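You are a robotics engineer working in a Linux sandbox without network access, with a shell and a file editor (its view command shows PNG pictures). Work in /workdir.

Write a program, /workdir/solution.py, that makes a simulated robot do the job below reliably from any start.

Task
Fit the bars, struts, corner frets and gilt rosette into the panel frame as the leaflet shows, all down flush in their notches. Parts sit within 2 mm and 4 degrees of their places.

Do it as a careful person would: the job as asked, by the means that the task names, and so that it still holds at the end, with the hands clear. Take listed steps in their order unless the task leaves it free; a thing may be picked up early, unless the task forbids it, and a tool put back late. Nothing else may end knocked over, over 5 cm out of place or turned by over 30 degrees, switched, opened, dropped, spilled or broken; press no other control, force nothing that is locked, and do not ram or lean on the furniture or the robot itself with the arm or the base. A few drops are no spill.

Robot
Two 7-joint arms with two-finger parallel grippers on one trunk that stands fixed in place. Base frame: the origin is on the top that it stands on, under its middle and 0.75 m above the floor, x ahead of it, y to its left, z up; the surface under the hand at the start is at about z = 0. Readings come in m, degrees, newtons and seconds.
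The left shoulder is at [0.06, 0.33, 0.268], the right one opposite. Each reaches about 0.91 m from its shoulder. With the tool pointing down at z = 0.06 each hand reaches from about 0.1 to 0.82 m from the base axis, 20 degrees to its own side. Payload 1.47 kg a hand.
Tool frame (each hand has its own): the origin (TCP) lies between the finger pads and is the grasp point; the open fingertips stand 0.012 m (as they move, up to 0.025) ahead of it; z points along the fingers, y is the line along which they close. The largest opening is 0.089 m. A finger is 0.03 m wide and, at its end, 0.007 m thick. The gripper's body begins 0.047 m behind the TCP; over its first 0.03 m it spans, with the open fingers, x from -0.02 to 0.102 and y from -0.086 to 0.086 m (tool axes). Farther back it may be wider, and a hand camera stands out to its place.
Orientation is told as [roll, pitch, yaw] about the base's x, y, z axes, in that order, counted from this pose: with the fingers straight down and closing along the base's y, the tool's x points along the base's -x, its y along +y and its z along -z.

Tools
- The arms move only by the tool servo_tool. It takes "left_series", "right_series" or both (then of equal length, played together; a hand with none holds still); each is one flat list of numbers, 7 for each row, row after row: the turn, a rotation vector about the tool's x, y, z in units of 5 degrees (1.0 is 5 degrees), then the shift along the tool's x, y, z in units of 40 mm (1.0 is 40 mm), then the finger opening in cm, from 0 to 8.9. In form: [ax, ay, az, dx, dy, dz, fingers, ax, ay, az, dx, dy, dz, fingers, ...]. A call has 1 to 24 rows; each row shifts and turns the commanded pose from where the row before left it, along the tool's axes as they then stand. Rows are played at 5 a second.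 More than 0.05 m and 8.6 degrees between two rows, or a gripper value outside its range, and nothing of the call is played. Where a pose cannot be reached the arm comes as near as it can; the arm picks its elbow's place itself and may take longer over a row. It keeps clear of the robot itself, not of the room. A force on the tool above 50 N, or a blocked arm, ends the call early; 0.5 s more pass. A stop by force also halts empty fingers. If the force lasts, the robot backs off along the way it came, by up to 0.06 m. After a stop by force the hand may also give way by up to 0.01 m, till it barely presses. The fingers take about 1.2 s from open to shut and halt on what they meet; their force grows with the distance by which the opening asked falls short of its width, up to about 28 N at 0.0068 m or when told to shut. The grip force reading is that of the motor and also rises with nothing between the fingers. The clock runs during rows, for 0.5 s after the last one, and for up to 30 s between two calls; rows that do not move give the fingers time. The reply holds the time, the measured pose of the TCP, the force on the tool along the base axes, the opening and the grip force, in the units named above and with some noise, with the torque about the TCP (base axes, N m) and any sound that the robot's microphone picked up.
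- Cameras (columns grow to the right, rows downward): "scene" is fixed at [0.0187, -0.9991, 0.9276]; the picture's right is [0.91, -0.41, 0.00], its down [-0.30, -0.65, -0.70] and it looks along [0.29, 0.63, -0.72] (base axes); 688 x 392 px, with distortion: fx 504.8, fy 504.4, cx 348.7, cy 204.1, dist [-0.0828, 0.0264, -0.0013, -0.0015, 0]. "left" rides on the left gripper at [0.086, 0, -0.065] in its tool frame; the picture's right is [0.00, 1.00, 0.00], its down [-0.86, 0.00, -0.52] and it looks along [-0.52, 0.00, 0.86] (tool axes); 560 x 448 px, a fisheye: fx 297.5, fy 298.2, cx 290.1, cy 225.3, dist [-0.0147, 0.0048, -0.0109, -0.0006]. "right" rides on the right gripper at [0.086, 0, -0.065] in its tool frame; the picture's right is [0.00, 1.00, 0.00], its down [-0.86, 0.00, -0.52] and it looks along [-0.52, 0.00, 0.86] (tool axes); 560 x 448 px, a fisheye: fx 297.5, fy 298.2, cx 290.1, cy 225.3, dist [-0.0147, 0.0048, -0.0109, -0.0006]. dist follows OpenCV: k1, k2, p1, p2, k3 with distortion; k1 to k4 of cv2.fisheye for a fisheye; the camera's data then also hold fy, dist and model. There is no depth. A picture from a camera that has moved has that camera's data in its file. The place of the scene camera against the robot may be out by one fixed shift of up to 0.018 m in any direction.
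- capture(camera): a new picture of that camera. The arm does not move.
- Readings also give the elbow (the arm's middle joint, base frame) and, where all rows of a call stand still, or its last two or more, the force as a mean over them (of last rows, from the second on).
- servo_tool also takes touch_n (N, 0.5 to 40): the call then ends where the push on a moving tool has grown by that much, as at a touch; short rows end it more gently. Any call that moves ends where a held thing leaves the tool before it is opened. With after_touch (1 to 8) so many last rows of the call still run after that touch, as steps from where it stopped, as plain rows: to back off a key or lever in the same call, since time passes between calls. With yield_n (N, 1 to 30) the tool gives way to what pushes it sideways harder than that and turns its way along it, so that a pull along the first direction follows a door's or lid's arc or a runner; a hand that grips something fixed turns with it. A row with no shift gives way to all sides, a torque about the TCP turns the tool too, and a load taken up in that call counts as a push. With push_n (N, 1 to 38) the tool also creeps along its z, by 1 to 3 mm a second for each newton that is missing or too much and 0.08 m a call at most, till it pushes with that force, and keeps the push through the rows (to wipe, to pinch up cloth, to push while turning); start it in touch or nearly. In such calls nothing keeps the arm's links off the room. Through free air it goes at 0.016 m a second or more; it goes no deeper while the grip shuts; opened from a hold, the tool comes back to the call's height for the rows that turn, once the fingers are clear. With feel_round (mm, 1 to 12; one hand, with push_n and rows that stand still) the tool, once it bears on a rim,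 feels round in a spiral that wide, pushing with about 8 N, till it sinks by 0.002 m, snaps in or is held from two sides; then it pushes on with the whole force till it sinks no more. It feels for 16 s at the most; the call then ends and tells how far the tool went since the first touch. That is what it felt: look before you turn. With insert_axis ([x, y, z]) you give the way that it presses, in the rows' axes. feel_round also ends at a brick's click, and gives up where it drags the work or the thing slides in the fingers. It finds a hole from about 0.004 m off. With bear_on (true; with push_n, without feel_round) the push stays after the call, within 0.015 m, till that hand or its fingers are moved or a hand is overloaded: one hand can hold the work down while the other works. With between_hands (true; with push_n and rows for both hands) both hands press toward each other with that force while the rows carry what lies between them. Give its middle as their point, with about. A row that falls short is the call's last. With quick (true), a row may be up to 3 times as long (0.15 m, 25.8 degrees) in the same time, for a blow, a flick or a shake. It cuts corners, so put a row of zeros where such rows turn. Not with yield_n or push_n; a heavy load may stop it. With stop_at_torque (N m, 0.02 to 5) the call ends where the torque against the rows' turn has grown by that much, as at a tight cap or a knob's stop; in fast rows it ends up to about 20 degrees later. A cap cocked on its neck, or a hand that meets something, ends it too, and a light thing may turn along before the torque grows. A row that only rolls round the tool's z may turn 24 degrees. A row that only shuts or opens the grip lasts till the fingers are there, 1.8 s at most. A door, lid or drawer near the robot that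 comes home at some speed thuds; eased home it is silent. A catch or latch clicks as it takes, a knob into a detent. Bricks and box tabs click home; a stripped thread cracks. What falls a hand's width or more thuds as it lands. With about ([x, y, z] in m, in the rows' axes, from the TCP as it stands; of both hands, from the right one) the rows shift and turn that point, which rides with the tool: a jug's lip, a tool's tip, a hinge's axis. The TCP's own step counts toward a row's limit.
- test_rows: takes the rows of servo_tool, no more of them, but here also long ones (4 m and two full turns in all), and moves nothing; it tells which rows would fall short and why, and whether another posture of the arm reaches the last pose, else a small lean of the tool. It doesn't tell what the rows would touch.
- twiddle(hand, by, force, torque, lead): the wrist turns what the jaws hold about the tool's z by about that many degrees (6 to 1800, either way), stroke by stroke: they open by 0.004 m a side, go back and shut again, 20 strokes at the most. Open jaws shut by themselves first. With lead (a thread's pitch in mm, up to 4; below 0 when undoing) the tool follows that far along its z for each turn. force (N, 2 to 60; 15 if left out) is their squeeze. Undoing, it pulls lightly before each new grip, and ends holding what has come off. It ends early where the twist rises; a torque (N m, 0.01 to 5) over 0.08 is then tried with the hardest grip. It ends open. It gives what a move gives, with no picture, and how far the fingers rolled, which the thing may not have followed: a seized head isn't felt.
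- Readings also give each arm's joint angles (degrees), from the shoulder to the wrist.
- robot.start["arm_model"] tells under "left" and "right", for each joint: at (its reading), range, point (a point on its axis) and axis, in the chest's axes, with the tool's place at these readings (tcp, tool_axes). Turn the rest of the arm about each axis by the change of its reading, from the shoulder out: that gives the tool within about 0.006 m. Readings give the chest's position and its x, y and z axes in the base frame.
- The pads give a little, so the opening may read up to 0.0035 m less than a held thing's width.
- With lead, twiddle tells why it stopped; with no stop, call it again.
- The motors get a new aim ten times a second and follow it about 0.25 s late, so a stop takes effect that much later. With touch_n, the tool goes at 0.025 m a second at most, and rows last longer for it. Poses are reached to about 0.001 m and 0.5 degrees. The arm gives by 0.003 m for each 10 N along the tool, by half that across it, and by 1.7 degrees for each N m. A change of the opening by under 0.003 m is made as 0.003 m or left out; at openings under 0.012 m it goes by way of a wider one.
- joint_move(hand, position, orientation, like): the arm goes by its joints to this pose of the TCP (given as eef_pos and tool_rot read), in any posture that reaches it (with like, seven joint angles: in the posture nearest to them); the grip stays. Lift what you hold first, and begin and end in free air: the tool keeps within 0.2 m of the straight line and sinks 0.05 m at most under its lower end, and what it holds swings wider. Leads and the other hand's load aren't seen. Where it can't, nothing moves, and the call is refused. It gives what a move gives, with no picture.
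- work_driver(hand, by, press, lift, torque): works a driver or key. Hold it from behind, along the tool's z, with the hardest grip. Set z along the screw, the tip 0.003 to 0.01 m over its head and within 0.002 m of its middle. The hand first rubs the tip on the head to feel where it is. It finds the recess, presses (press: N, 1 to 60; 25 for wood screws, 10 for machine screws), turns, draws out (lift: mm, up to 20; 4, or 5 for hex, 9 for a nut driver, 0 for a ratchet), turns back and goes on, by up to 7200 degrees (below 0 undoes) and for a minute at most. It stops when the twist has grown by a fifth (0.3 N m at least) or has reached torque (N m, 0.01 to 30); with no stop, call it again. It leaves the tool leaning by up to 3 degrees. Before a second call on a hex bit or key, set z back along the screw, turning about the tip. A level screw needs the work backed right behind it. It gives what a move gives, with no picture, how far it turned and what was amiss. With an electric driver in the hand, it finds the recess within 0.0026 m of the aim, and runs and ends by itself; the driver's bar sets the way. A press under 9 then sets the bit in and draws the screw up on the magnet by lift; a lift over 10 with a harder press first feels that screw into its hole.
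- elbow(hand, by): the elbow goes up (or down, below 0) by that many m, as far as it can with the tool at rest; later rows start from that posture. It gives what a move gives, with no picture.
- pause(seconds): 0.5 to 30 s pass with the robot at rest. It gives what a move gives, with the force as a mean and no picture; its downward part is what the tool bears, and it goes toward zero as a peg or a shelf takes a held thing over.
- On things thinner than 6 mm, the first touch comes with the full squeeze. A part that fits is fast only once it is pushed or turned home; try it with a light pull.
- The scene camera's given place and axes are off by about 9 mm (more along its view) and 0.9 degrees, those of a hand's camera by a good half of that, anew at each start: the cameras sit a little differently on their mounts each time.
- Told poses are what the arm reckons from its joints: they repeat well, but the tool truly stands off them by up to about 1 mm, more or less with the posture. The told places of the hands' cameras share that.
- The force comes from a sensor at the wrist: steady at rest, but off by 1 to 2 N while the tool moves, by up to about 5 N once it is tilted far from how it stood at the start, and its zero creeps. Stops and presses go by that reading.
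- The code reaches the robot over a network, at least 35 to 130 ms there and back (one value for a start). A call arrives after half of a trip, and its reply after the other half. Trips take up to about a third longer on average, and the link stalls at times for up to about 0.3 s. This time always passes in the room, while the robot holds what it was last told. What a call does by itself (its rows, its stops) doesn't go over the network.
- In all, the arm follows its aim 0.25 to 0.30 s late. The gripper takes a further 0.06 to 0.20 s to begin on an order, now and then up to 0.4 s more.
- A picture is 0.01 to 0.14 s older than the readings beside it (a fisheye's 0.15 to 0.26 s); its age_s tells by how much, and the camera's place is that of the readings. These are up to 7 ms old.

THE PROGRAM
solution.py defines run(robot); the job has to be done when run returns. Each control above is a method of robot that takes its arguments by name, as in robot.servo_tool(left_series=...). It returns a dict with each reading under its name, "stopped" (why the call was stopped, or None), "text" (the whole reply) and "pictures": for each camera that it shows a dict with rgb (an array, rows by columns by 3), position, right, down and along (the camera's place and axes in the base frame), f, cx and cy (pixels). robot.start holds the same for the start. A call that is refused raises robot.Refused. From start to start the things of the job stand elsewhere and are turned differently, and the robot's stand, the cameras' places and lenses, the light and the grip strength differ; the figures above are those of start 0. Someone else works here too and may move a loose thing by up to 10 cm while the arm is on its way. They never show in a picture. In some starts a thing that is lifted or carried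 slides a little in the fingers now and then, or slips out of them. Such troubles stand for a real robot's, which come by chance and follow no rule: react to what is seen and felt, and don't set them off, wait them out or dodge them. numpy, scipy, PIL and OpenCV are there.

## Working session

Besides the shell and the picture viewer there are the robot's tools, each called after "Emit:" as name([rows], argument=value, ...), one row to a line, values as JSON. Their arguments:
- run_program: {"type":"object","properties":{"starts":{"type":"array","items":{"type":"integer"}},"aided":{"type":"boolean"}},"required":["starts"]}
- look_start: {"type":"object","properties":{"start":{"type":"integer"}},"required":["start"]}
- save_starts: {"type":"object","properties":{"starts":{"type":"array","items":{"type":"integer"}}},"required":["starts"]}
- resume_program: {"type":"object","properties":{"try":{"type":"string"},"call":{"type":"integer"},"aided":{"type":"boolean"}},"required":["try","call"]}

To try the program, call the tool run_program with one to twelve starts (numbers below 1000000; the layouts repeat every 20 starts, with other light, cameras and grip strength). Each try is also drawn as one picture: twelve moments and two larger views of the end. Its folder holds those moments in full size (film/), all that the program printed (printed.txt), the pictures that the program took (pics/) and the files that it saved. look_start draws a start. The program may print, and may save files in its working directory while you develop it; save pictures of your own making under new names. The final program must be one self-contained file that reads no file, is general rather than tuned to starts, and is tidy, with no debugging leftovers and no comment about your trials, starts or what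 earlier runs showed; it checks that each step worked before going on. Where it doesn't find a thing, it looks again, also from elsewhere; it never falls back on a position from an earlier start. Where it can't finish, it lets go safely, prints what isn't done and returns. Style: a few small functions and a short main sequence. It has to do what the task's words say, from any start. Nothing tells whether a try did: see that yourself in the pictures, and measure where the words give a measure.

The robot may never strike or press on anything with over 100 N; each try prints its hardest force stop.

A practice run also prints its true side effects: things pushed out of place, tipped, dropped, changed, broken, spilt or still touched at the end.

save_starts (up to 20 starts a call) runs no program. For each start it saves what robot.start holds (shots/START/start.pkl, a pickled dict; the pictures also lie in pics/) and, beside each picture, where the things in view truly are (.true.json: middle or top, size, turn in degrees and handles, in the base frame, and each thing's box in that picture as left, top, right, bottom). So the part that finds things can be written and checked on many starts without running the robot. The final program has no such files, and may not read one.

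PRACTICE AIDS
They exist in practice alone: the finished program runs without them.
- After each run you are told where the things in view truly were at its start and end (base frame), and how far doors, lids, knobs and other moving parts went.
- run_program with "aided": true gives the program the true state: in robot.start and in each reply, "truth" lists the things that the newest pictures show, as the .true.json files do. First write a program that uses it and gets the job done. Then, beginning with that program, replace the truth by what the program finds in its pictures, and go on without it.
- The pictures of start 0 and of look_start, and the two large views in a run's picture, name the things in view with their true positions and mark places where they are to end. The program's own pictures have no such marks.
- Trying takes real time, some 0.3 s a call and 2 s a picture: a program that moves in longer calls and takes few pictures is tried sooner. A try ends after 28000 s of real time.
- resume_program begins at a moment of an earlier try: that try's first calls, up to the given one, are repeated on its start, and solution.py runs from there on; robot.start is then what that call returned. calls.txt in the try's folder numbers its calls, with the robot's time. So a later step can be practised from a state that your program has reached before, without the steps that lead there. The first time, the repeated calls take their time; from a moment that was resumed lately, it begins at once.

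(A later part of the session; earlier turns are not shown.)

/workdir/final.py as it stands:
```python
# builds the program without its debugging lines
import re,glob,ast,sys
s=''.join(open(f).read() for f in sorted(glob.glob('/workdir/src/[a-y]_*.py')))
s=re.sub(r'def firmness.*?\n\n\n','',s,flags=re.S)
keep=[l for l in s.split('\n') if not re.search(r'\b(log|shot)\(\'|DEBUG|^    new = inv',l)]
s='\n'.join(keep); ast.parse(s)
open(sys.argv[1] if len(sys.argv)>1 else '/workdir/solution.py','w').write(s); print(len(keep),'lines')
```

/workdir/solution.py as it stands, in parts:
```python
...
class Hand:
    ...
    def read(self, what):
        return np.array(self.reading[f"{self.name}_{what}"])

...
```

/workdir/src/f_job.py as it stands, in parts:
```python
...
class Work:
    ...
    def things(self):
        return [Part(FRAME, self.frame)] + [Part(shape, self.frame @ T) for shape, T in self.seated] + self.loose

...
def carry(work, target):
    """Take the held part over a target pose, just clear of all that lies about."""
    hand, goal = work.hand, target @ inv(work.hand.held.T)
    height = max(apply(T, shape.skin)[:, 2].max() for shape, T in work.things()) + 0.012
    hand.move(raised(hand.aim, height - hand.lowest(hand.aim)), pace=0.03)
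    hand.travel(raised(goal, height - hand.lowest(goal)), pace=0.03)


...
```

Emit:
run_program(starts=[120,121,122,123,124,125,126,127,128,129,130,131])

```text
start 120: the program ran to its end; ended at 939 s after 538 calls; force stops 0; side effects: none; picture: runs/034_start120/film.png
truly, at the start (base frame, m): notched bar middle [0.348, 0.109, 0.021], turned 0.0 degrees; notched bar middle [0.385, 0.228, 0.021], turned -10.0 degrees; bridging bar middle [0.338, 0.159, 0.021], turned -1.0 degrees; bridging bar middle [0.358, 0.259, 0.021], turned 0.0 degrees; short strut middle [0.443, -0.256, 0.021], turned 2.0 degrees; short strut middle [0.397, -0.433, 0.021], turned 169.0 degrees; short strut middle [0.447, -0.323, 0.021], turned 88.0 degrees; short strut middle [0.443, -0.406, 0.021], turned -2.0 degrees; corner fret middle [0.225, -0.291, 0.021], turned -50.0 degrees; corner fret middle [0.368, -0.339, 0.021], turned 28.0 degrees; corner fret middle [0.312, -0.438, 0.021], turned 104.0 degrees; corner fret middle [0.523, -0.348, 0.009], turned -42.0 degrees; gilt rosette middle [0.203, -0.437, 0.028], turned -82.0 degrees; lattice panel leaflet middle [0.621, -0.08, 0.133], turned -88.0 degrees; panel frame middle [0.338, -0.076, 0.023], turned -90.0 degrees; green work board middle [0.338, -0.076, 0.006], turned -90.0 degrees
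truly, at the end (base frame, m): notched bar middle [0.297, -0.074, 0.025], turned -90.0 degrees; notched bar middle [0.38, -0.074, 0.025], turned -90.0 degrees; bridging bar middle [0.338, -0.032, 0.025], turned 0.0 degrees; bridging bar middle [0.338, -0.116, 0.025], turned 0.0 degrees; short strut middle [0.417, -0.074, 0.025], turned 0.0 degrees; short strut middle [0.259, -0.074, 0.025], turned 180.0 degrees; short strut middle [0.338, -0.153, 0.025], turned 90.0 degrees; short strut middle [0.339, 0.005, 0.025], turned 90.0 degrees; corner fret middle [0.432, -0.169, 0.025], turned -90.0 degrees; corner fret middle [0.244, 0.02, 0.025], turned 90.0 degrees; corner fret middle [0.433, 0.02, 0.025], turned 0.0 degrees; corner fret middle [0.244, -0.168, 0.025], turned 180.0 degrees; gilt rosette middle [0.338, -0.075, 0.032], turned 0.0 degrees; paper cup middle [0.24, -0.62, 0.075], turned -105.0 degrees; sip flap middle [0.338, -0.638, 0.018], turned to 0.0 degrees (shut 0.0, open 184.0); cup lid middle [0.365, -0.645, 0.009], turned -105.0 degrees
truly, parts that move: sip flap turns from 0 (shut) to 184 (open) degrees: 0 at the start, 0 to 0 on the way, 0 at the end
Looking again: the notched bar has slid in the fingers.
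Looking again: the left hand finds no strut to take.
Looking again: the fingers met something.
Not fitted: nothing

start 121: the program ran to its end; ended at 775 s after 454 calls; force stops 0; side effects: none; picture: runs/034_start121/film.png
truly, at the start (base frame, m): notched bar middle [0.398, 0.209, 0.021], turned 0.0 degrees; notched bar middle [0.398, 0.309, 0.021], turned 1.0 degrees; bridging bar middle [0.388, 0.259, 0.021], turned -1.0 degrees; bridging bar middle [0.408, 0.359, 0.021], turned 0.0 degrees; short strut middle [0.493, -0.156, 0.021], turned 2.0 degrees; short strut middle [0.493, -0.206, 0.021], turned -2.0 degrees; short strut middle [0.383, -0.308, 0.021], turned 62.0 degrees; short strut middle [0.458, -0.304, 0.021], turned 25.0 degrees; corner fret middle [0.565, -0.343, 0.017], turned 86.0 degrees; corner fret middle [0.388, -0.246, 0.021], turned 180.0 degrees; corner fret middle [0.363, -0.151, 0.021], turned -13.0 degrees; corner fret middle [0.272, -0.159, 0.021], turned -34.0 degrees; gilt rosette middle [0.233, -0.33, 0.028], turned 46.0 degrees; panel frame middle [0.388, 0.024, 0.023], turned -90.0 degrees; green work board middle [0.388, 0.024, 0.006], turned -90.0 degrees; paper cup middle [0.29, -0.52, 0.075], turned -105.0 degrees
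truly, at the end (base frame, m): notched bar middle [0.429, 0.025, 0.025], turned -90.0 degrees; notched bar middle [0.345, 0.025, 0.025], turned -90.0 degrees; bridging bar middle [0.388, 0.067, 0.025], turned 0.0 degrees; bridging bar middle [0.387, -0.017, 0.025], turned 0.0 degrees; short strut middle [0.308, 0.025, 0.025], turned 0.0 degrees; short strut middle [0.467, 0.025, 0.025], turned 0.0 degrees; short strut middle [0.387, -0.054, 0.025], turned 90.0 degrees; short strut middle [0.387, 0.104, 0.025], turned 90.0 degrees; corner fret middle [0.293, 0.119, 0.025], turned 90.0 degrees; corner fret middle [0.293, -0.069, 0.025], turned -180.0 degrees; corner fret middle [0.482, 0.119, 0.025], turned 0.0 degrees; corner fret middle [0.481, -0.07, 0.025], turned -91.0 degrees; gilt rosette middle [0.388, 0.025, 0.032], turned 90.0 degrees; paper cup middle [0.29, -0.52, 0.075], turned -105.0 degrees; sip flap middle [0.388, -0.538, 0.018], turned to 0.0 degrees (shut 0.0, open 184.0); cup lid middle [0.415, -0.545, 0.009], turned -105.0 degrees
truly, parts that move: sip flap turns from 0 (shut) to 184 (open) degrees: 0 at the start, 0 to 0 on the way, 0 at the end
Looking again: stopped in row 13 (left hand): the held thing left the tool; the commanded pose is now the measured one.
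Looking again: the left hand finds no strut to take.
Not fitted: nothing

start 122: the program ran to its end; ended at 674 s after 413 calls; force stops 0; side effects: none; picture: runs/034_start122/film.png
truly, at the start (base frame, m): notched bar middle [0.398, 0.159, 0.021], turned 0.0 degrees; notched bar middle [0.398, 0.259, 0.021], turned 1.0 degrees; bridging bar middle [0.35, 0.218, 0.021], turned 178.0 degrees; bridging bar middle [0.408, 0.309, 0.021], turned 0.0 degrees; short strut middle [0.497, -0.207, 0.021], turned 168.0 degrees; short strut middle [0.486, -0.386, 0.021], turned 152.0 degrees; short strut middle [0.455, -0.286, 0.021], turned 104.0 degrees; short strut middle [0.493, -0.356, 0.021], turned -2.0 degrees; corner fret middle [0.388, -0.216, 0.021], turned -90.0 degrees; corner fret middle [0.369, -0.325, 0.021], turned 159.0 degrees; corner fret middle [0.291, -0.384, 0.021], turned -83.0 degrees; corner fret middle [0.318, -0.216, 0.021], turned 90.0 degrees; gilt rosette middle [0.298, -0.316, 0.028], turned -87.0 degrees; panel frame middle [0.388, -0.026, 0.023], turned -90.0 degrees; green work board middle [0.388, -0.026, 0.006], turned -90.0 degrees; paper cup middle [0.29, -0.57, 0.075], turned -105.0 degrees
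truly, at the end (base frame, m): notched bar middle [0.43, -0.025, 0.025], turned -90.0 degrees; notched bar middle [0.346, -0.025, 0.025], turned -90.0 degrees; bridging bar middle [0.388, 0.017, 0.025], turned -180.0 degrees; bridging bar middle [0.388, -0.067, 0.025], turned 0.0 degrees; short strut middle [0.467, -0.025, 0.025], turned -180.0 degrees; short strut middle [0.388, -0.104, 0.025], turned -90.0 degrees; short strut middle [0.309, -0.025, 0.025], turned -180.0 degrees; short strut middle [0.388, 0.054, 0.025], turned 90.0 degrees; corner fret middle [0.482, -0.119, 0.025], turned -90.0 degrees; corner fret middle [0.294, -0.12, 0.025], turned 180.0 degrees; corner fret middle [0.482, 0.069, 0.025], turned 0.0 degrees; corner fret middle [0.294, 0.069, 0.025], turned 89.0 degrees; gilt rosette middle [0.388, -0.025, 0.032], turned -90.0 degrees; paper cup middle [0.29, -0.57, 0.075], turned -105.0 degrees; sip flap middle [0.388, -0.588, 0.018], turned to 0.0 degrees (shut 0.0, open 184.0); cup lid middle [0.415, -0.595, 0.009], turned -105.0 degrees
truly, parts that move: sip flap turns from 0 (shut) to 184 (open) degrees: 0 at the start, 0 to 0 on the way, 0 at the end
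Looking again: the left hand finds no strut to take.
Not fitted: nothing

start 123: the program ran to its end; ended at 800 s after 481 calls; force stops 0; side effects: none; picture: runs/034_start123/film.png
truly, at the start (base frame, m): notched bar middle [0.348, 0.059, 0.021], turned 0.0 degrees; notched bar middle [0.348, 0.159, 0.021], turned 1.0 degrees; bridging bar middle [0.287, 0.126, 0.021], turned -9.0 degrees; bridging bar middle [0.358, 0.209, 0.021], turned 0.0 degrees; short strut middle [0.443, -0.306, 0.021], turned 2.0 degrees; short strut middle [0.443, -0.356, 0.021], turned -2.0 degrees; short strut middle [0.351, -0.345, 0.021], turned -119.0 degrees; short strut middle [0.416, -0.438, 0.021], turned -35.0 degrees; corner fret middle [0.384, -0.539, 0.017], turned -46.0 degrees; corner fret middle [0.347, -0.447, 0.021], turned 88.0 degrees; corner fret middle [0.512, -0.485, 0.016], turned 156.0 degrees; corner fret middle [0.259, -0.305, 0.021], turned 136.0 degrees; gilt rosette middle [0.233, -0.422, 0.028], turned -83.0 degrees; panel frame middle [0.338, -0.126, 0.023], turned -90.0 degrees; green work board middle [0.338, -0.126, 0.006], turned -90.0 degrees; lattice panel leaflet middle [0.623, -0.106, 0.133], turned -91.0 degrees
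truly, at the end (base frame, m): notched bar middle [0.381, -0.126, 0.025], turned -90.0 degrees; notched bar middle [0.297, -0.125, 0.025], turned -90.0 degrees; bridging bar middle [0.34, -0.083, 0.025], turned 0.0 degrees; bridging bar middle [0.339, -0.168, 0.025], turned 0.0 degrees; short strut middle [0.261, -0.125, 0.025], turned 0.0 degrees; short strut middle [0.34, -0.046, 0.025], turned 90.0 degrees; short strut middle [0.339, -0.205, 0.025], turned -90.0 degrees; short strut middle [0.418, -0.126, 0.025], turned 0.0 degrees; corner fret middle [0.433, -0.032, 0.025], turned -1.0 degrees; corner fret middle [0.245, -0.032, 0.025], turned 89.0 degrees; corner fret middle [0.433, -0.22, 0.025], turned -90.0 degrees; corner fret middle [0.245, -0.219, 0.025], turned 180.0 degrees; gilt rosette middle [0.34, -0.125, 0.032], turned 0.0 degrees; paper cup middle [0.24, -0.67, 0.075], turned -105.0 degrees; panel frame middle [0.339, -0.126, 0.023], turned -90.0 degrees; green work board middle [0.338, -0.126, 0.006], turned -90.0 degrees
truly, parts that move: sip flap turns from 0 (shut) to 184 (open) degrees: 0 at the start, 0 to 0 on the way, 0 at the end
Looking again: the fingers missed the bridging bar.
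Looking again: the left hand finds no strut to take.
Not fitted: nothing

start 124: the program ran to its end; ended at 905 s after 541 calls; force stops 0; side effects: none; picture: runs/034_start124/film.png
truly, at the start (base frame, m): notched bar middle [0.398, 0.159, 0.021], turned 0.0 degrees; notched bar middle [0.398, 0.259, 0.021], turned 1.0 degrees; bridging bar middle [0.388, 0.209, 0.021], turned -1.0 degrees; bridging bar middle [0.408, 0.309, 0.021], turned 0.0 degrees; short strut middle [0.493, -0.206, 0.021], turned 2.0 degrees; short strut middle [0.486, -0.263, 0.021], turned 171.0 degrees; short strut middle [0.533, -0.39, 0.021], turned 144.0 degrees; short strut middle [0.499, -0.323, 0.021], turned -38.0 degrees; corner fret middle [0.221, -0.267, 0.021], turned 179.0 degrees; corner fret middle [0.388, -0.296, 0.021], turned 180.0 degrees; corner fret middle [0.388, -0.371, 0.021], turned 0.0 degrees; corner fret middle [0.376, -0.216, 0.021], turned -41.0 degrees; gilt rosette middle [0.267, -0.397, 0.028], turned 137.0 degrees; panel frame middle [0.388, -0.026, 0.023], turned -90.0 degrees; sip flap middle [0.799, -0.366, 0.162], turned to 0.0 degrees (shut 0.0, open 184.0); cup lid middle [0.797, -0.339, 0.153], turned 4.0 degrees
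truly, at the end (base frame, m): notched bar middle [0.43, -0.025, 0.025], turned -90.0 degrees; notched bar middle [0.346, -0.025, 0.025], turned -90.0 degrees; bridging bar middle [0.388, 0.017, 0.025], turned 0.0 degrees; bridging bar middle [0.388, -0.067, 0.025], turned 0.0 degrees; short strut middle [0.467, -0.025, 0.025], turned 0.0 degrees; short strut middle [0.309, -0.025, 0.025], turned -180.0 degrees; short strut middle [0.388, 0.054, 0.025], turned 90.0 degrees; short strut middle [0.388, -0.104, 0.025], turned -90.0 degrees; corner fret middle [0.482, 0.069, 0.025], turned 0.0 degrees; corner fret middle [0.294, -0.119, 0.025], turned -180.0 degrees; corner fret middle [0.293, 0.069, 0.025], turned 90.0 degrees; corner fret middle [0.482, -0.119, 0.025], turned -90.0 degrees; gilt rosette middle [0.388, -0.025, 0.032], turned -180.0 degrees; paper cup middle [0.29, -0.57, 0.075], turned -105.0 degrees; sip flap middle [0.388, -0.588, 0.018], turned to 0.0 degrees (shut 0.0, open 184.0); cup lid middle [0.415, -0.595, 0.009], turned -105.0 degrees
truly, parts that move: sip flap turns from 0 (shut) to 184 (open) degrees: 0 at the start, 0 to 0 on the way, 0 at the end
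Looking again: the left hand finds no strut to take.
Looking again: the corner fret has slid in the fingers.
Looking again: the rosette has slid in the fingers.
Not fitted: nothing

start 125: the program ran to its end; ended at 665 s after 413 calls; force stops 0; side effects: none; picture: runs/034_start125/film.png
truly, at the start (base frame, m): notched bar middle [0.398, 0.209, 0.021], turned 0.0 degrees; notched bar middle [0.398, 0.309, 0.021], turned 1.0 degrees; bridging bar middle [0.388, 0.259, 0.021], turned -1.0 degrees; bridging bar middle [0.408, 0.359, 0.021], turned 0.0 degrees; short strut middle [0.493, -0.156, 0.021], turned 2.0 degrees; short strut middle [0.465, -0.282, 0.021], turned -7.0 degrees; short strut middle [0.493, -0.256, 0.021], turned 2.0 degrees; short strut middle [0.46, -0.342, 0.021], turned -103.0 degrees; corner fret middle [0.312, -0.149, 0.021], turned 57.0 degrees; corner fret middle [0.388, -0.246, 0.021], turned 180.0 degrees; corner fret middle [0.37, -0.344, 0.021], turned -160.0 degrees; corner fret middle [0.238, -0.223, 0.021], turned -127.0 degrees; gilt rosette middle [0.256, -0.332, 0.028], turned 165.0 degrees; panel frame middle [0.388, 0.024, 0.023], turned -90.0 degrees; green work board middle [0.388, 0.024, 0.006], turned -90.0 degrees; lattice panel leaflet middle [0.672, -0.005, 0.133], turned -90.0 degrees
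truly, at the end (base frame, m): notched bar middle [0.43, 0.024, 0.025], turned -90.0 degrees; notched bar middle [0.346, 0.025, 0.025], turned -90.0 degrees; bridging bar middle [0.388, 0.067, 0.025], turned 0.0 degrees; bridging bar middle [0.388, -0.017, 0.025], turned 0.0 degrees; short strut middle [0.467, 0.024, 0.025], turned 0.0 degrees; short strut middle [0.309, 0.025, 0.025], turned 0.0 degrees; short strut middle [0.388, 0.104, 0.025], turned 90.0 degrees; short strut middle [0.388, -0.054, 0.025], turned -90.0 degrees; corner fret middle [0.294, 0.119, 0.025], turned 90.0 degrees; corner fret middle [0.294, -0.069, 0.025], turned 180.0 degrees; corner fret middle [0.482, -0.069, 0.025], turned -90.0 degrees; corner fret middle [0.482, 0.119, 0.025], turned -1.0 degrees; gilt rosette middle [0.388, 0.024, 0.032], turned 180.0 degrees; paper cup middle [0.29, -0.52, 0.075], turned -105.0 degrees; sip flap middle [0.388, -0.538, 0.018], turned to 0.0 degrees (shut 0.0, open 184.0); cup lid middle [0.415, -0.545, 0.009], turned -105.0 degrees
truly, parts that move: sip flap turns from 0 (shut) to 184 (open) degrees: 0 at the start, 0 to 0 on the way, 0 at the end
Looking again: the left hand finds no strut to take.
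Not fitted: nothing

start 126: the program ran to its end; ended at 881 s after 508 calls; force stops 0; side effects: none; picture: runs/034_start126/film.png
truly, at the start (base frame, m): notched bar middle [0.398, 0.109, 0.021], turned 0.0 degrees; notched bar middle [0.472, 0.219, 0.021], turned 178.0 degrees; bridging bar middle [0.362, 0.182, 0.021], turned 177.0 degrees; bridging bar middle [0.408, 0.259, 0.021], turned 0.0 degrees; short strut middle [0.493, -0.256, 0.021], turned 2.0 degrees; short strut middle [0.417, -0.304, 0.021], turned -87.0 degrees; short strut middle [0.446, -0.449, 0.021], turned 29.0 degrees; short strut middle [0.529, -0.38, 0.021], turned -77.0 degrees; corner fret middle [0.388, -0.266, 0.021], turned -90.0 degrees; corner fret middle [0.485, -0.292, 0.021], turned 67.0 degrees; corner fret middle [0.24, -0.284, 0.021], turned 5.0 degrees; corner fret middle [0.308, -0.266, 0.021], turned -29.0 degrees; gilt rosette middle [0.276, -0.399, 0.028], turned -150.0 degrees; lattice panel leaflet middle [0.665, -0.09, 0.133], turned -91.0 degrees; panel frame middle [0.388, -0.076, 0.023], turned -90.0 degrees; green work board middle [0.388, -0.076, 0.006], turned -90.0 degrees
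truly, at the end (base frame, m): notched bar middle [0.346, -0.075, 0.025], turned -90.0 degrees; notched bar middle [0.43, -0.075, 0.025], turned 90.0 degrees; bridging bar middle [0.388, -0.033, 0.025], turned 180.0 degrees; bridging bar middle [0.388, -0.117, 0.025], turned 0.0 degrees; short strut middle [0.467, -0.075, 0.025], turned 0.0 degrees; short strut middle [0.388, -0.155, 0.025], turned -90.0 degrees; short strut middle [0.388, 0.004, 0.025], turned 90.0 degrees; short strut middle [0.309, -0.075, 0.025], turned -180.0 degrees; corner fret middle [0.482, -0.17, 0.025], turned -90.0 degrees; corner fret middle [0.294, 0.019, 0.025], turned 90.0 degrees; corner fret middle [0.294, -0.169, 0.025], turned 180.0 degrees; corner fret middle [0.483, 0.019, 0.025], turned 0.0 degrees; gilt rosette middle [0.388, -0.075, 0.032], turned -90.0 degrees; paper cup middle [0.29, -0.62, 0.075], turned -105.0 degrees; sip flap middle [0.388, -0.638, 0.018], turned to 0.0 degrees (shut 0.0, open 184.0); cup lid middle [0.415, -0.645, 0.009], turned -105.0 degrees
truly, parts that move: sip flap turns from 0 (shut) to 184 (open) degrees: 0 at the start, 0 to 0 on the way, 0 at the end
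Looking again: stopped in row 3 (left hand): the held thing left the tool; the commanded pose is now the measured one.
Looking again: the left hand finds no strut to take.
Looking again: stopped in row 4 (right hand): the held thing left the tool; the commanded pose is now the measured one.
Not fitted: nothing

start 127: the program ran to its end; ended at 882 s after 511 calls; force stops 0; side effects: none; picture: runs/034_start127/film.png
truly, at the start (base frame, m): notched bar middle [0.398, 0.109, 0.021], turned 0.0 degrees; notched bar middle [0.425, 0.239, 0.021], turned 176.0 degrees; bridging bar middle [0.388, 0.159, 0.021], turned -1.0 degrees; bridging bar middle [0.408, 0.259, 0.021], turned 0.0 degrees; short strut middle [0.455, -0.261, 0.021], turned 177.0 degrees; short strut middle [0.493, -0.306, 0.021], turned -2.0 degrees; short strut middle [0.533, -0.361, 0.021], turned 61.0 degrees; short strut middle [0.457, -0.43, 0.021], turned -5.0 degrees; corner fret middle [0.388, -0.266, 0.021], turned -90.0 degrees; corner fret middle [0.392, -0.314, 0.021], turned 10.0 degrees; corner fret middle [0.314, -0.47, 0.02], turned 39.0 degrees; corner fret middle [0.318, -0.266, 0.021], turned 90.0 degrees; gilt rosette middle [0.233, -0.319, 0.028], turned -102.0 degrees; panel frame middle [0.388, -0.076, 0.023], turned -90.0 degrees; lattice panel leaflet middle [0.669, -0.106, 0.133], turned -90.0 degrees; green work board middle [0.388, -0.076, 0.006], turned -90.0 degrees
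truly, at the end (base frame, m): notched bar middle [0.347, -0.076, 0.025], turned -90.0 degrees; notched bar middle [0.431, -0.076, 0.025], turned 90.0 degrees; bridging bar middle [0.389, -0.033, 0.025], turned 0.0 degrees; bridging bar middle [0.388, -0.118, 0.025], turned 0.0 degrees; short strut middle [0.467, -0.076, 0.025], turned 180.0 degrees; short strut middle [0.309, -0.075, 0.025], turned 0.0 degrees; short strut middle [0.388, -0.155, 0.025], turned 90.0 degrees; short strut middle [0.389, 0.003, 0.025], turned 90.0 degrees; corner fret middle [0.482, -0.17, 0.025], turned -90.0 degrees; corner fret middle [0.482, 0.018, 0.025], turned -1.0 degrees; corner fret middle [0.294, -0.169, 0.025], turned -180.0 degrees; corner fret middle [0.294, 0.019, 0.025], turned 90.0 degrees; gilt rosette middle [0.389, -0.076, 0.032], turned -90.0 degrees; paper cup middle [0.29, -0.62, 0.075], turned -105.0 degrees; sip flap middle [0.388, -0.638, 0.018], turned to 0.0 degrees (shut 0.0, open 184.0); cup lid middle [0.415, -0.645, 0.009], turned -105.0 degrees
truly, parts that move: sip flap turns from 0 (shut) to 184 (open) degrees: 0 at the start, 0 to 0 on the way, 0 at the end
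Looking again: stopped in row 10 (left hand): the held thing left the tool; the commanded pose is now the measured one.
Looking again: the left hand finds no strut to take.
Looking again: the fingers met something.
Not fitted: nothing

start 128: the program ran to its end; ended at 872 s after 519 calls; force stops 0; side effects: none; picture: runs/034_start128/film.png
truly, at the start (base frame, m): notched bar middle [0.348, 0.109, 0.021], turned 0.0 degrees; notched bar middle [0.348, 0.209, 0.021], turned 1.0 degrees; bridging bar middle [0.338, 0.159, 0.021], turned -1.0 degrees; bridging bar middle [0.358, 0.259, 0.021], turned 0.0 degrees; short strut middle [0.443, -0.256, 0.021], turned 2.0 degrees; short strut middle [0.443, -0.306, 0.021], turned -2.0 degrees; short strut middle [0.422, -0.374, 0.021], turned 136.0 degrees; short strut middle [0.484, -0.403, 0.021], turned -80.0 degrees; corner fret middle [0.324, -0.243, 0.021], turned 51.0 degrees; corner fret middle [0.338, -0.346, 0.021], turned 180.0 degrees; corner fret middle [0.338, -0.421, 0.021], turned 0.0 degrees; corner fret middle [0.257, -0.326, 0.021], turned 41.0 degrees; gilt rosette middle [0.246, -0.489, 0.023], turned 107.0 degrees; lattice panel leaflet middle [0.623, -0.087, 0.133], turned -89.0 degrees; paper cup middle [0.24, -0.62, 0.075], turned -105.0 degrees; panel frame middle [0.338, -0.076, 0.023], turned -90.0 degrees
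truly, at the end (base frame, m): notched bar middle [0.378, -0.074, 0.025], turned -90.0 degrees; notched bar middle [0.294, -0.074, 0.025], turned -90.0 degrees; bridging bar middle [0.336, -0.116, 0.025], turned 0.0 degrees; bridging bar middle [0.336, -0.032, 0.025], turned 0.0 degrees; short strut middle [0.416, -0.074, 0.025], turned 0.0 degrees; short strut middle [0.336, 0.005, 0.025], turned 90.0 degrees; short strut middle [0.257, -0.075, 0.025], turned -180.0 degrees; short strut middle [0.337, -0.154, 0.025], turned -90.0 degrees; corner fret middle [0.242, 0.019, 0.025], turned 90.0 degrees; corner fret middle [0.242, -0.169, 0.025], turned -180.0 degrees; corner fret middle [0.43, 0.02, 0.025], turned 0.0 degrees; corner fret middle [0.431, -0.168, 0.025], turned -90.0 degrees; gilt rosette middle [0.336, -0.074, 0.032], turned 180.0 degrees; paper cup middle [0.24, -0.62, 0.075], turned -105.0 degrees; sip flap middle [0.338, -0.638, 0.018], turned to 0.0 degrees (shut 0.0, open 184.0); cup lid middle [0.365, -0.645, 0.009], turned -105.0 degrees
truly, parts that move: sip flap turns from 0 (shut) to 184 (open) degrees: 0 at the start, 0 to 0 on the way, 0 at the end
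Looking again: stopped in row 3 (left hand): the held thing left the tool; the commanded pose is now the measured one.
Looking again: the left hand finds no strut to take.
Looking again: stopped in row 3 (right hand): the held thing left the tool; the commanded pose is now the measured one.
Not fitted: nothing

start 129: the program ran to its end; ended at 880 s after 532 calls; force stops 0; side effects: none; picture: runs/034_start129/film.png
truly, at the start (base frame, m): notched bar middle [0.398, 0.159, 0.021], turned 0.0 degrees; notched bar middle [0.398, 0.259, 0.021], turned 1.0 degrees; bridging bar middle [0.388, 0.209, 0.021], turned -1.0 degrees; bridging bar middle [0.408, 0.309, 0.021], turned 0.0 degrees; short strut middle [0.493, -0.206, 0.021], turned 2.0 degrees; short strut middle [0.493, -0.256, 0.021], turned -2.0 degrees; short strut middle [0.426, -0.336, 0.021], turned -140.0 degrees; short strut middle [0.489, -0.387, 0.021], turned -89.0 degrees; corner fret middle [0.382, -0.18, 0.021], turned -87.0 degrees; corner fret middle [0.396, -0.262, 0.021], turned -147.0 degrees; corner fret middle [0.428, -0.417, 0.021], turned 172.0 degrees; corner fret middle [0.318, -0.216, 0.021], turned 90.0 degrees; gilt rosette middle [0.225, -0.329, 0.028], turned 73.0 degrees; panel frame middle [0.388, -0.026, 0.023], turned -90.0 degrees; green work board middle [0.388, -0.026, 0.006], turned -90.0 degrees; lattice panel leaflet middle [0.667, -0.074, 0.133], turned -89.0 degrees
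truly, at the end (base frame, m): notched bar middle [0.431, -0.024, 0.025], turned -90.0 degrees; notched bar middle [0.347, -0.024, 0.025], turned -90.0 degrees; bridging bar middle [0.389, 0.018, 0.025], turned 0.0 degrees; bridging bar middle [0.389, -0.066, 0.025], turned 0.0 degrees; short strut middle [0.468, -0.024, 0.025], turned 0.0 degrees; short strut middle [0.31, -0.025, 0.025], turned 0.0 degrees; short strut middle [0.389, 0.055, 0.025], turned -90.0 degrees; short strut middle [0.389, -0.103, 0.025], turned -90.0 degrees; corner fret middle [0.483, -0.118, 0.025], turned -90.0 degrees; corner fret middle [0.295, -0.119, 0.025], turned -180.0 degrees; corner fret middle [0.483, 0.07, 0.025], turned 0.0 degrees; corner fret middle [0.294, 0.07, 0.025], turned 90.0 degrees; gilt rosette middle [0.389, -0.024, 0.032], turned 90.0 degrees; paper cup middle [0.29, -0.57, 0.075], turned -105.0 degrees; sip flap middle [0.388, -0.588, 0.018], turned to 0.0 degrees (shut 0.0, open 184.0); cup lid middle [0.415, -0.595, 0.009], turned -105.0 degrees
truly, parts that move: sip flap turns from 0 (shut) to 184 (open) degrees: 0 at the start, 0 to 0 on the way, 0 at the end
Looking again: the left hand finds no strut to take.
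Looking again: stopped in row 6 (right hand): the held thing left the tool; the commanded pose is now the measured one.
Looking again: stopped in row 3 (right hand): the held thing left the tool; the commanded pose is now the measured one.
Not fitted: nothing

start 130: the program ran to its end; ended at 1359 s after 749 calls; force stops 1, the hardest at 50 N; side effects: none; picture: runs/034_start130/film.png
truly, at the start (base frame, m): notched bar middle [0.398, 0.159, 0.021], turned 0.0 degrees; notched bar middle [0.398, 0.259, 0.021], turned 1.0 degrees; bridging bar middle [0.388, 0.209, 0.021], turned -1.0 degrees; bridging bar middle [0.408, 0.309, 0.021], turned 0.0 degrees; short strut middle [0.446, -0.186, 0.021], turned -19.0 degrees; short strut middle [0.466, -0.4, 0.021], turned 71.0 degrees; short strut middle [0.485, -0.264, 0.021], turned 73.0 degrees; short strut middle [0.493, -0.356, 0.021], turned -2.0 degrees; corner fret middle [0.388, -0.216, 0.021], turned -90.0 degrees; corner fret middle [0.378, -0.315, 0.021], turned 113.0 degrees; corner fret middle [0.391, -0.429, 0.009], turned 40.0 degrees; corner fret middle [0.231, -0.204, 0.021], turned -119.0 degrees; gilt rosette middle [0.238, -0.344, 0.028], turned 29.0 degrees; panel frame middle [0.388, -0.026, 0.023], turned -90.0 degrees; green work board middle [0.388, -0.026, 0.006], turned -90.0 degrees; lattice panel leaflet middle [0.664, -0.054, 0.133], turned -91.0 degrees
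truly, at the end (base frame, m): notched bar middle [0.43, -0.025, 0.025], turned -90.0 degrees; notched bar middle [0.346, -0.025, 0.025], turned -90.0 degrees; bridging bar middle [0.387, 0.017, 0.025], turned 0.0 degrees; bridging bar middle [0.388, -0.067, 0.025], turned 0.0 degrees; short strut middle [0.467, -0.025, 0.025], turned 0.0 degrees; short strut middle [0.388, 0.054, 0.025], turned 90.0 degrees; short strut middle [0.388, -0.104, 0.025], turned 90.0 degrees; short strut middle [0.309, -0.025, 0.025], turned 0.0 degrees; corner fret middle [0.482, -0.119, 0.025], turned -90.0 degrees; corner fret middle [0.294, -0.119, 0.025], turned -180.0 degrees; corner fret middle [0.482, 0.069, 0.025], turned -1.0 degrees; corner fret middle [0.293, 0.069, 0.025], turned 90.0 degrees; gilt rosette middle [0.388, -0.025, 0.032], turned 90.0 degrees; paper cup middle [0.29, -0.57, 0.075], turned -105.0 degrees; sip flap middle [0.388, -0.588, 0.018], turned to 0.0 degrees (shut 0.0, open 184.0); cup lid middle [0.415, -0.595, 0.009], turned -105.0 degrees
truly, parts that move: sip flap turns from 0 (shut) to 184 (open) degrees: 0 at the start, 0 to 0 on the way, 0 at the end
Looking again: stopped in row 5 (left hand): the force on the tool passed its limit at 50 N (the readings are from after the stop); the commanded pose is now the measured one.
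Looking again: stopped in row 6 (left hand): the held thing left the tool; the commanded pose is now the measured one.
Looking again: stopped in row 7 (left hand): the held thing left the tool; the commanded pose is now the measured one.
Looking again: the left hand finds no strut to take.
Looking again: the rosette has slid in the fingers.
Looking again: the rosette has slid in the fingers.
Not fitted: nothing

start 131: the program ran to its end; ended at 771 s after 451 calls; force stops 0; side effects: none; picture: runs/034_start131/film.png
truly, at the start (base frame, m): notched bar middle [0.398, 0.209, 0.021], turned 0.0 degrees; notched bar middle [0.428, 0.336, 0.021], turned 175.0 degrees; bridging bar middle [0.388, 0.259, 0.021], turned -1.0 degrees; bridging bar middle [0.408, 0.359, 0.021], turned 0.0 degrees; short strut middle [0.492, -0.142, 0.021], turned -157.0 degrees; short strut middle [0.52, -0.223, 0.021], turned 9.0 degrees; short strut middle [0.46, -0.346, 0.021], turned 2.0 degrees; short strut middle [0.494, -0.277, 0.021], turned -4.0 degrees; corner fret middle [0.34, -0.337, 0.021], turned -162.0 degrees; corner fret middle [0.382, -0.213, 0.021], turned -175.0 degrees; corner fret middle [0.263, -0.358, 0.021], turned -86.0 degrees; corner fret middle [0.303, -0.146, 0.021], turned -101.0 degrees; gilt rosette middle [0.238, -0.254, 0.028], turned -140.0 degrees; panel frame middle [0.388, 0.024, 0.023], turned -90.0 degrees; green work board middle [0.388, 0.024, 0.006], turned -90.0 degrees; lattice panel leaflet middle [0.669, 0.104, 0.133], turned -91.0 degrees
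truly, at the end (base frame, m): notched bar middle [0.345, 0.025, 0.025], turned -90.0 degrees; notched bar middle [0.429, 0.025, 0.025], turned 90.0 degrees; bridging bar middle [0.387, 0.067, 0.025], turned 0.0 degrees; bridging bar middle [0.387, -0.017, 0.025], turned 0.0 degrees; short strut middle [0.388, -0.054, 0.025], turned -90.0 degrees; short strut middle [0.308, 0.024, 0.025], turned 0.0 degrees; short strut middle [0.387, 0.104, 0.025], turned 90.0 degrees; short strut middle [0.466, 0.025, 0.025], turned 0.0 degrees; corner fret middle [0.293, 0.118, 0.025], turned 90.0 degrees; corner fret middle [0.294, -0.07, 0.025], turned -180.0 degrees; corner fret middle [0.481, 0.119, 0.025], turned 0.0 degrees; corner fret middle [0.482, -0.069, 0.025], turned -89.0 degrees; gilt rosette middle [0.387, 0.025, 0.032], turned -90.0 degrees; paper cup middle [0.29, -0.52, 0.075], turned -105.0 degrees; sip flap middle [0.388, -0.538, 0.018], turned to 0.0 degrees (shut 0.0, open 184.0); cup lid middle [0.415, -0.545, 0.009], turned -105.0 degrees
truly, parts that move: sip flap turns from 0 (shut) to 184 (open) degrees: 0 at the start, 0 to 0 on the way, 0 at the end
Looking again: the fingers met something.
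Looking again: the left hand finds no strut to take.
Not fitted: nothing
```

```bash
cd /workdir; md5sum solution.py; ls runs/034_start130; cut -c1-50 runs/034_start130/calls.txt | sed -n '1,175p' | awk '{printf "%s:%s%s ", $1, $2, substr($4,1,1)}'; echo; ls runs/034_start130/pics | grep left.png | head -70 | tr '\n' ' '
```

```text
3cce007e228e1d4c9b74af04e45ec4d7  solution.py
calls.txt
film
film.png
pics
printed.txt
solution.py
1:5.5s 2:8.3s 3:13.7s 4:16.4s 5:16.4c 6:22.6s 7:23.9s 8:23.9c 9:28.0s 10:28.1c 11:31.1s 12:31.2c 13:33.1s 14:33.2c 15:36.4s 16:37.3e 17:37.4c 18:42.4s 19:42.5c 20:46.2s 21:47.3e 22:47.4c 23:48.9s 24:49.0c 25:51.4s 26:52.3e 27:52.4c 28:54.7s 29:55.6e 30:55.7c 31:57.7s 32:58.7e 33:58.8c 34:88.0s 35:89.0e 36:89.1c 37:90.1s 38:92.4s 39:93.6s 40:94.9s 41:98.1s 42:99.0e 43:99.1c 44:100.3s 45:100.3c 46:101.5s 47:103.5s 48:108.2s 49:109.2s 50:110.2s 51:111.5s 52:112.7s 53:113.9s 54:115.0s 55:117.3s 56:118.4s 57:119.6s 58:119.7c 59:123.7s 60:124.6e 61:124.7c 62:125.8s 63:128.0s 64:129.2s 65:130.5s 66:132.0s 67:133.0s 68:134.7s 69:138.3s 70:139.2e 71:139.3c 72:144.8s 73:146.0s 74:146.9e 75:147.0c 76:151.1s 77:152.0e 78:152.1c 79:155.1s 80:156.1e 81:156.2c 82:158.0s 83:158.9e 84:159.0c 85:162.3s 86:163.2e 87:163.3c 88:167.8s 89:168.7e 90:168.8c 91:172.5s 92:173.8e 93:173.9c 94:175.3s 95:175.4c 96:177.9s 97:178.9e 98:179.0c 99:181.2s 100:182.5e 101:182.6c 102:184.6s 103:184.7c 104:220.2s 105:220.3c 106:221.3s 107:223.7s 108:225.1s 109:226.3s 110:227.9s 111:228.8s 112:230.4s 113:233.8s 114:234.8e 115:234.9c 116:240.3s 117:241.6s 118:242.5e 119:242.6c 120:246.6s 121:247.6e 122:247.7c 123:250.7s 124:251.7e 125:251.7c 126:253.6s 127:254.5e 128:254.6c 129:257.9s 130:259.3e 131:259.4c 132:264.4s 133:264.5c 134:268.1s 135:269.2e 136:269.3c 137:270.7s 138:270.8c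 139:273.3s 140:274.4e 141:274.4c 142:276.7s 143:277.6e 144:277.7c 145:279.8s 146:280.7e 147:280.8c 148:315.4s 149:316.3e 150:316.4c 151:317.5s 152:319.7s 153:321.0s 154:322.2s 155:324.4s 156:327.3s 157:328.8s 158:330.1s 159:331.9s 160:334.9s 161:335.9e 162:335.9c 163:341.4s 164:342.6s 165:343.6e 166:343.7c 167:347.7s 168:348.7e 169:348.7c 170:351.8s 171:353.1e 172:353.1c 173:355.0s 174:355.9e 175:356.0c 
000_left.png 007_left.png 011_left.png 014_left.png 016_left.png 019_left.png 022_left.png 025_left.png 028_left.png 031_left.png 034_left.png 038_left.png 041_left.png 045_left.png 054_left.png 056_left.png 071_left.png 075_left.png 087_left.png 092_left.png 095_left.png 099_left.png 102_left.png 105_left.png 109_left.png 113_left.png 115_left.png 118_left.png 122_left.png 124_left.png 127_left.png 138_left.png 142_left.png 146_left.png 149_left.png 152_left.png 155_left.png 158_left.png 161_left.png 163_left.png 166_left.png 169_left.png 173_left.png 177_left.png 190_left.png 194_left.png 197_left.png 201_left.png 204_left.png 207_left.png 209_left.png 212_left.png 215_left.png 218_left.png 221_left.png 224_left.png 227_left.png 237_left.png 242_left.png 245_left.png 248_left.png 251_left.png 253_left.png 255_left.png 259_left.png 261_left.png 264_left.png 267_left.png 269_left.png 272_left.png 
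```

View /workdir/runs/034_start130/film.png

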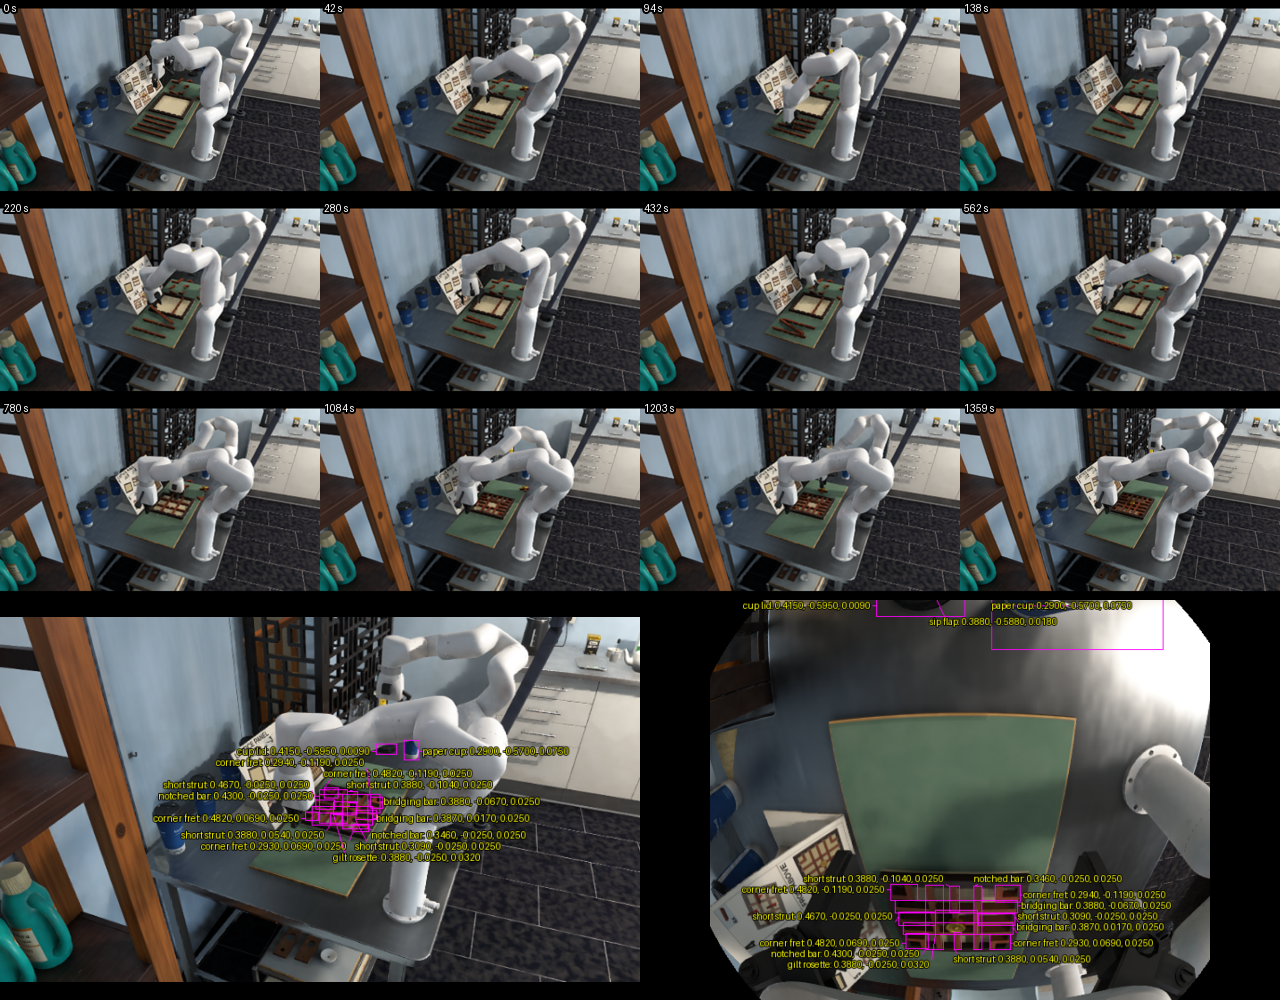

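```bash
cd /workdir; cp final_033.py solution.py; cat >> solution.py <<'E'


def run(robot):
    print("\n".join(l for l in robot.start["text"].split("\n") if "right" not in l and "chest" not in l)[:900])
    robot.capture(camera="left"); robot.capture(camera="scene")
E
```

```text
(no output)
```

Emit:
resume_program(try="034_start130", call=66)

```text
start 130: the program ran to its end; ended at 132 s after 2 calls; force stops 1, the hardest at 50 N; side effects: none; picture: runs/035_start130/film.png
truly, at the start (base frame, m): notched bar middle [0.398, 0.159, 0.021], turned 0.0 degrees; notched bar middle [0.398, 0.259, 0.021], turned 1.0 degrees; bridging bar middle [0.388, 0.209, 0.021], turned -1.0 degrees; bridging bar middle [0.408, 0.309, 0.021], turned 0.0 degrees; short strut middle [0.446, -0.186, 0.021], turned -19.0 degrees; short strut middle [0.466, -0.4, 0.021], turned 71.0 degrees; short strut middle [0.485, -0.264, 0.021], turned 73.0 degrees; short strut middle [0.493, -0.356, 0.021], turned -2.0 degrees; corner fret middle [0.388, -0.216, 0.021], turned -90.0 degrees; corner fret middle [0.378, -0.315, 0.021], turned 113.0 degrees; corner fret middle [0.391, -0.429, 0.009], turned 40.0 degrees; corner fret middle [0.231, -0.204, 0.021], turned -119.0 degrees; gilt rosette middle [0.238, -0.344, 0.028], turned 29.0 degrees; panel frame middle [0.388, -0.026, 0.023], turned -90.0 degrees; green work board middle [0.388, -0.026, 0.006], turned -90.0 degrees; lattice panel leaflet middle [0.664, -0.054, 0.133], turned -91.0 degrees
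truly, at the end (base frame, m): notched bar middle [0.405, 0.119, 0.039], turned -28.0 degrees; notched bar middle [0.346, -0.026, 0.025], turned -90.0 degrees; bridging bar middle [0.388, 0.209, 0.021], turned -1.0 degrees; bridging bar middle [0.408, 0.309, 0.021], turned 0.0 degrees; short strut middle [0.446, -0.186, 0.021], turned -19.0 degrees; short strut middle [0.466, -0.4, 0.021], turned 71.0 degrees; short strut middle [0.485, -0.264, 0.021], turned 73.0 degrees; short strut middle [0.493, -0.356, 0.021], turned -2.0 degrees; corner fret middle [0.388, -0.216, 0.021], turned -90.0 degrees; corner fret middle [0.378, -0.315, 0.021], turned 113.0 degrees; corner fret middle [0.391, -0.429, 0.009], turned 40.0 degrees; corner fret middle [0.231, -0.204, 0.021], turned -119.0 degrees; gilt rosette middle [0.238, -0.344, 0.028], turned 29.0 degrees; panel frame middle [0.388, -0.026, 0.023], turned -90.0 degrees; green work board middle [0.388, -0.026, 0.006], turned -90.0 degrees; paper cup middle [0.29, -0.57, 0.075], turned -105.0 degrees
truly, parts that move: sip flap turns from 0 (shut) to 184 (open) degrees: 0 at the start, 0 to 0 on the way, 0 at the end
clock: 132.0
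left_eef_pos: [0.4239, 0.1053, 0.0758]
left_tool_rot: [-0.3, -0.1, 156.7]
left_ft_force: [0.1, -0.2, -0.4]
left_ft_torque: [0.02, 0.02, 0.0]
left_finger_gap: 0.0127
left_finger_force: 0.1
left_joint angles: [5.5, 7.6, 26.1, 136.8, -6.0, 36.7, 12.9]
left_elbow: [0.1428, 0.2988, 0.5519]
left joints allow a turn about the tool's z of: [230.0, -160.0]
stops so far: 1, the hardest at 50 N
stopped in row 5 (left hand): the force on the tool passed its limit at 50 N (the readings are from after the stop); the commanded pose is now the measured one
```

Emit:
resume_program(try="034_start130", call=65)

```text
start 130: the program ran to its end; ended at 131 s after 2 calls; force stops 0; side effects: fret bar is still touched; picture: runs/036_start130/film.png
truly, at the start (base frame, m): notched bar middle [0.398, 0.159, 0.021], turned 0.0 degrees; notched bar middle [0.398, 0.259, 0.021], turned 1.0 degrees; bridging bar middle [0.388, 0.209, 0.021], turned -1.0 degrees; bridging bar middle [0.408, 0.309, 0.021], turned 0.0 degrees; short strut middle [0.446, -0.186, 0.021], turned -19.0 degrees; short strut middle [0.466, -0.4, 0.021], turned 71.0 degrees; short strut middle [0.485, -0.264, 0.021], turned 73.0 degrees; short strut middle [0.493, -0.356, 0.021], turned -2.0 degrees; corner fret middle [0.388, -0.216, 0.021], turned -90.0 degrees; corner fret middle [0.378, -0.315, 0.021], turned 113.0 degrees; corner fret middle [0.391, -0.429, 0.009], turned 40.0 degrees; corner fret middle [0.231, -0.204, 0.021], turned -119.0 degrees; gilt rosette middle [0.238, -0.344, 0.028], turned 29.0 degrees; panel frame middle [0.388, -0.026, 0.023], turned -90.0 degrees; green work board middle [0.388, -0.026, 0.006], turned -90.0 degrees; lattice panel leaflet middle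 [0.664, -0.054, 0.133], turned -91.0 degrees
truly, at the end (base frame, m): notched bar middle [0.398, 0.158, 0.055], turned 0.0 degrees; notched bar middle [0.346, -0.026, 0.025], turned -90.0 degrees; bridging bar middle [0.388, 0.209, 0.021], turned -1.0 degrees; bridging bar middle [0.408, 0.309, 0.021], turned 0.0 degrees; short strut middle [0.446, -0.186, 0.021], turned -19.0 degrees; short strut middle [0.466, -0.4, 0.021], turned 71.0 degrees; short strut middle [0.485, -0.264, 0.021], turned 73.0 degrees; short strut middle [0.493, -0.356, 0.021], turned -2.0 degrees; corner fret middle [0.388, -0.216, 0.021], turned -90.0 degrees; corner fret middle [0.378, -0.315, 0.021], turned 113.0 degrees; corner fret middle [0.391, -0.429, 0.009], turned 40.0 degrees; corner fret middle [0.231, -0.204, 0.021], turned -119.0 degrees; gilt rosette middle [0.238, -0.344, 0.028], turned 29.0 degrees; panel frame middle [0.388, -0.026, 0.023], turned -90.0 degrees; green work board middle [0.388, -0.026, 0.006], turned -90.0 degrees; paper cup middle [0.29, -0.57, 0.075], turned -105.0 degrees
truly, parts that move: sip flap turns from 0 (shut) to 184 (open) degrees: 0 at the start, 0 to 0 on the way, 0 at the end
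clock: 130.5
left_eef_pos: [0.4201, 0.1581, 0.0752]
left_tool_rot: [-0.1, 0.0, 179.9]
left_ft_force: [-0.3, 0.3, -0.2]
left_ft_torque: [-0.04, -0.05, 0.0]
left_finger_gap: 0.012
left_finger_force: 25.2
left_joint angles: [2.5, 2.4, 22.9, 142.9, -1.8, 34.9, 26.8]
left_elbow: [0.1198, 0.3068, 0.5589]
left joints allow a turn about the tool's z of: [200.0, -140.0]
```

```bash
cd /workdir; cp final_033.py solution.py; md5sum solution.py; ls runs/035*/pics runs/036*/pics | grep png | tail -12 | tr '\n' ' '
```

```text
3cce007e228e1d4c9b74af04e45ec4d7  solution.py
083_left.png 084_scene.png 082_left.png 083_scene.png 
```

```bash
cd /workdir; python3 - <<'E'
p='src/f_job.py'; s=open(p).read()
a="for shape, T in work.things()) + 0.012"
assert s.count(a)==1
s=s.replace(a,"for shape, T in work.things()) + 0.017")
a='"""Take the held part over a target pose, just clear of all that lies about."""'
assert s.count(a)==1
s=s.replace(a,'"""Take the held part over a target pose: low, but with room under the fingertips for it, should it drop."""')
open(p,'w').write(s)
E
python3 final.py; cp solution.py final_037.py; diff final_033.py final_037.py; md5sum solution.py; sync
```

```text
1197 lines
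995c995
<     """Take the held part over a target pose, just clear of all that lies about."""
---
>     """Take the held part over a target pose: low, but with room under the fingertips for it, should it drop."""
997c997
<     height = max(apply(T, shape.skin)[:, 2].max() for shape, T in work.things()) + 0.012
---
>     height = max(apply(T, shape.skin)[:, 2].max() for shape, T in work.things()) + 0.017
e52f5004b49fad5289a07da8f7d9d283  solution.py
```

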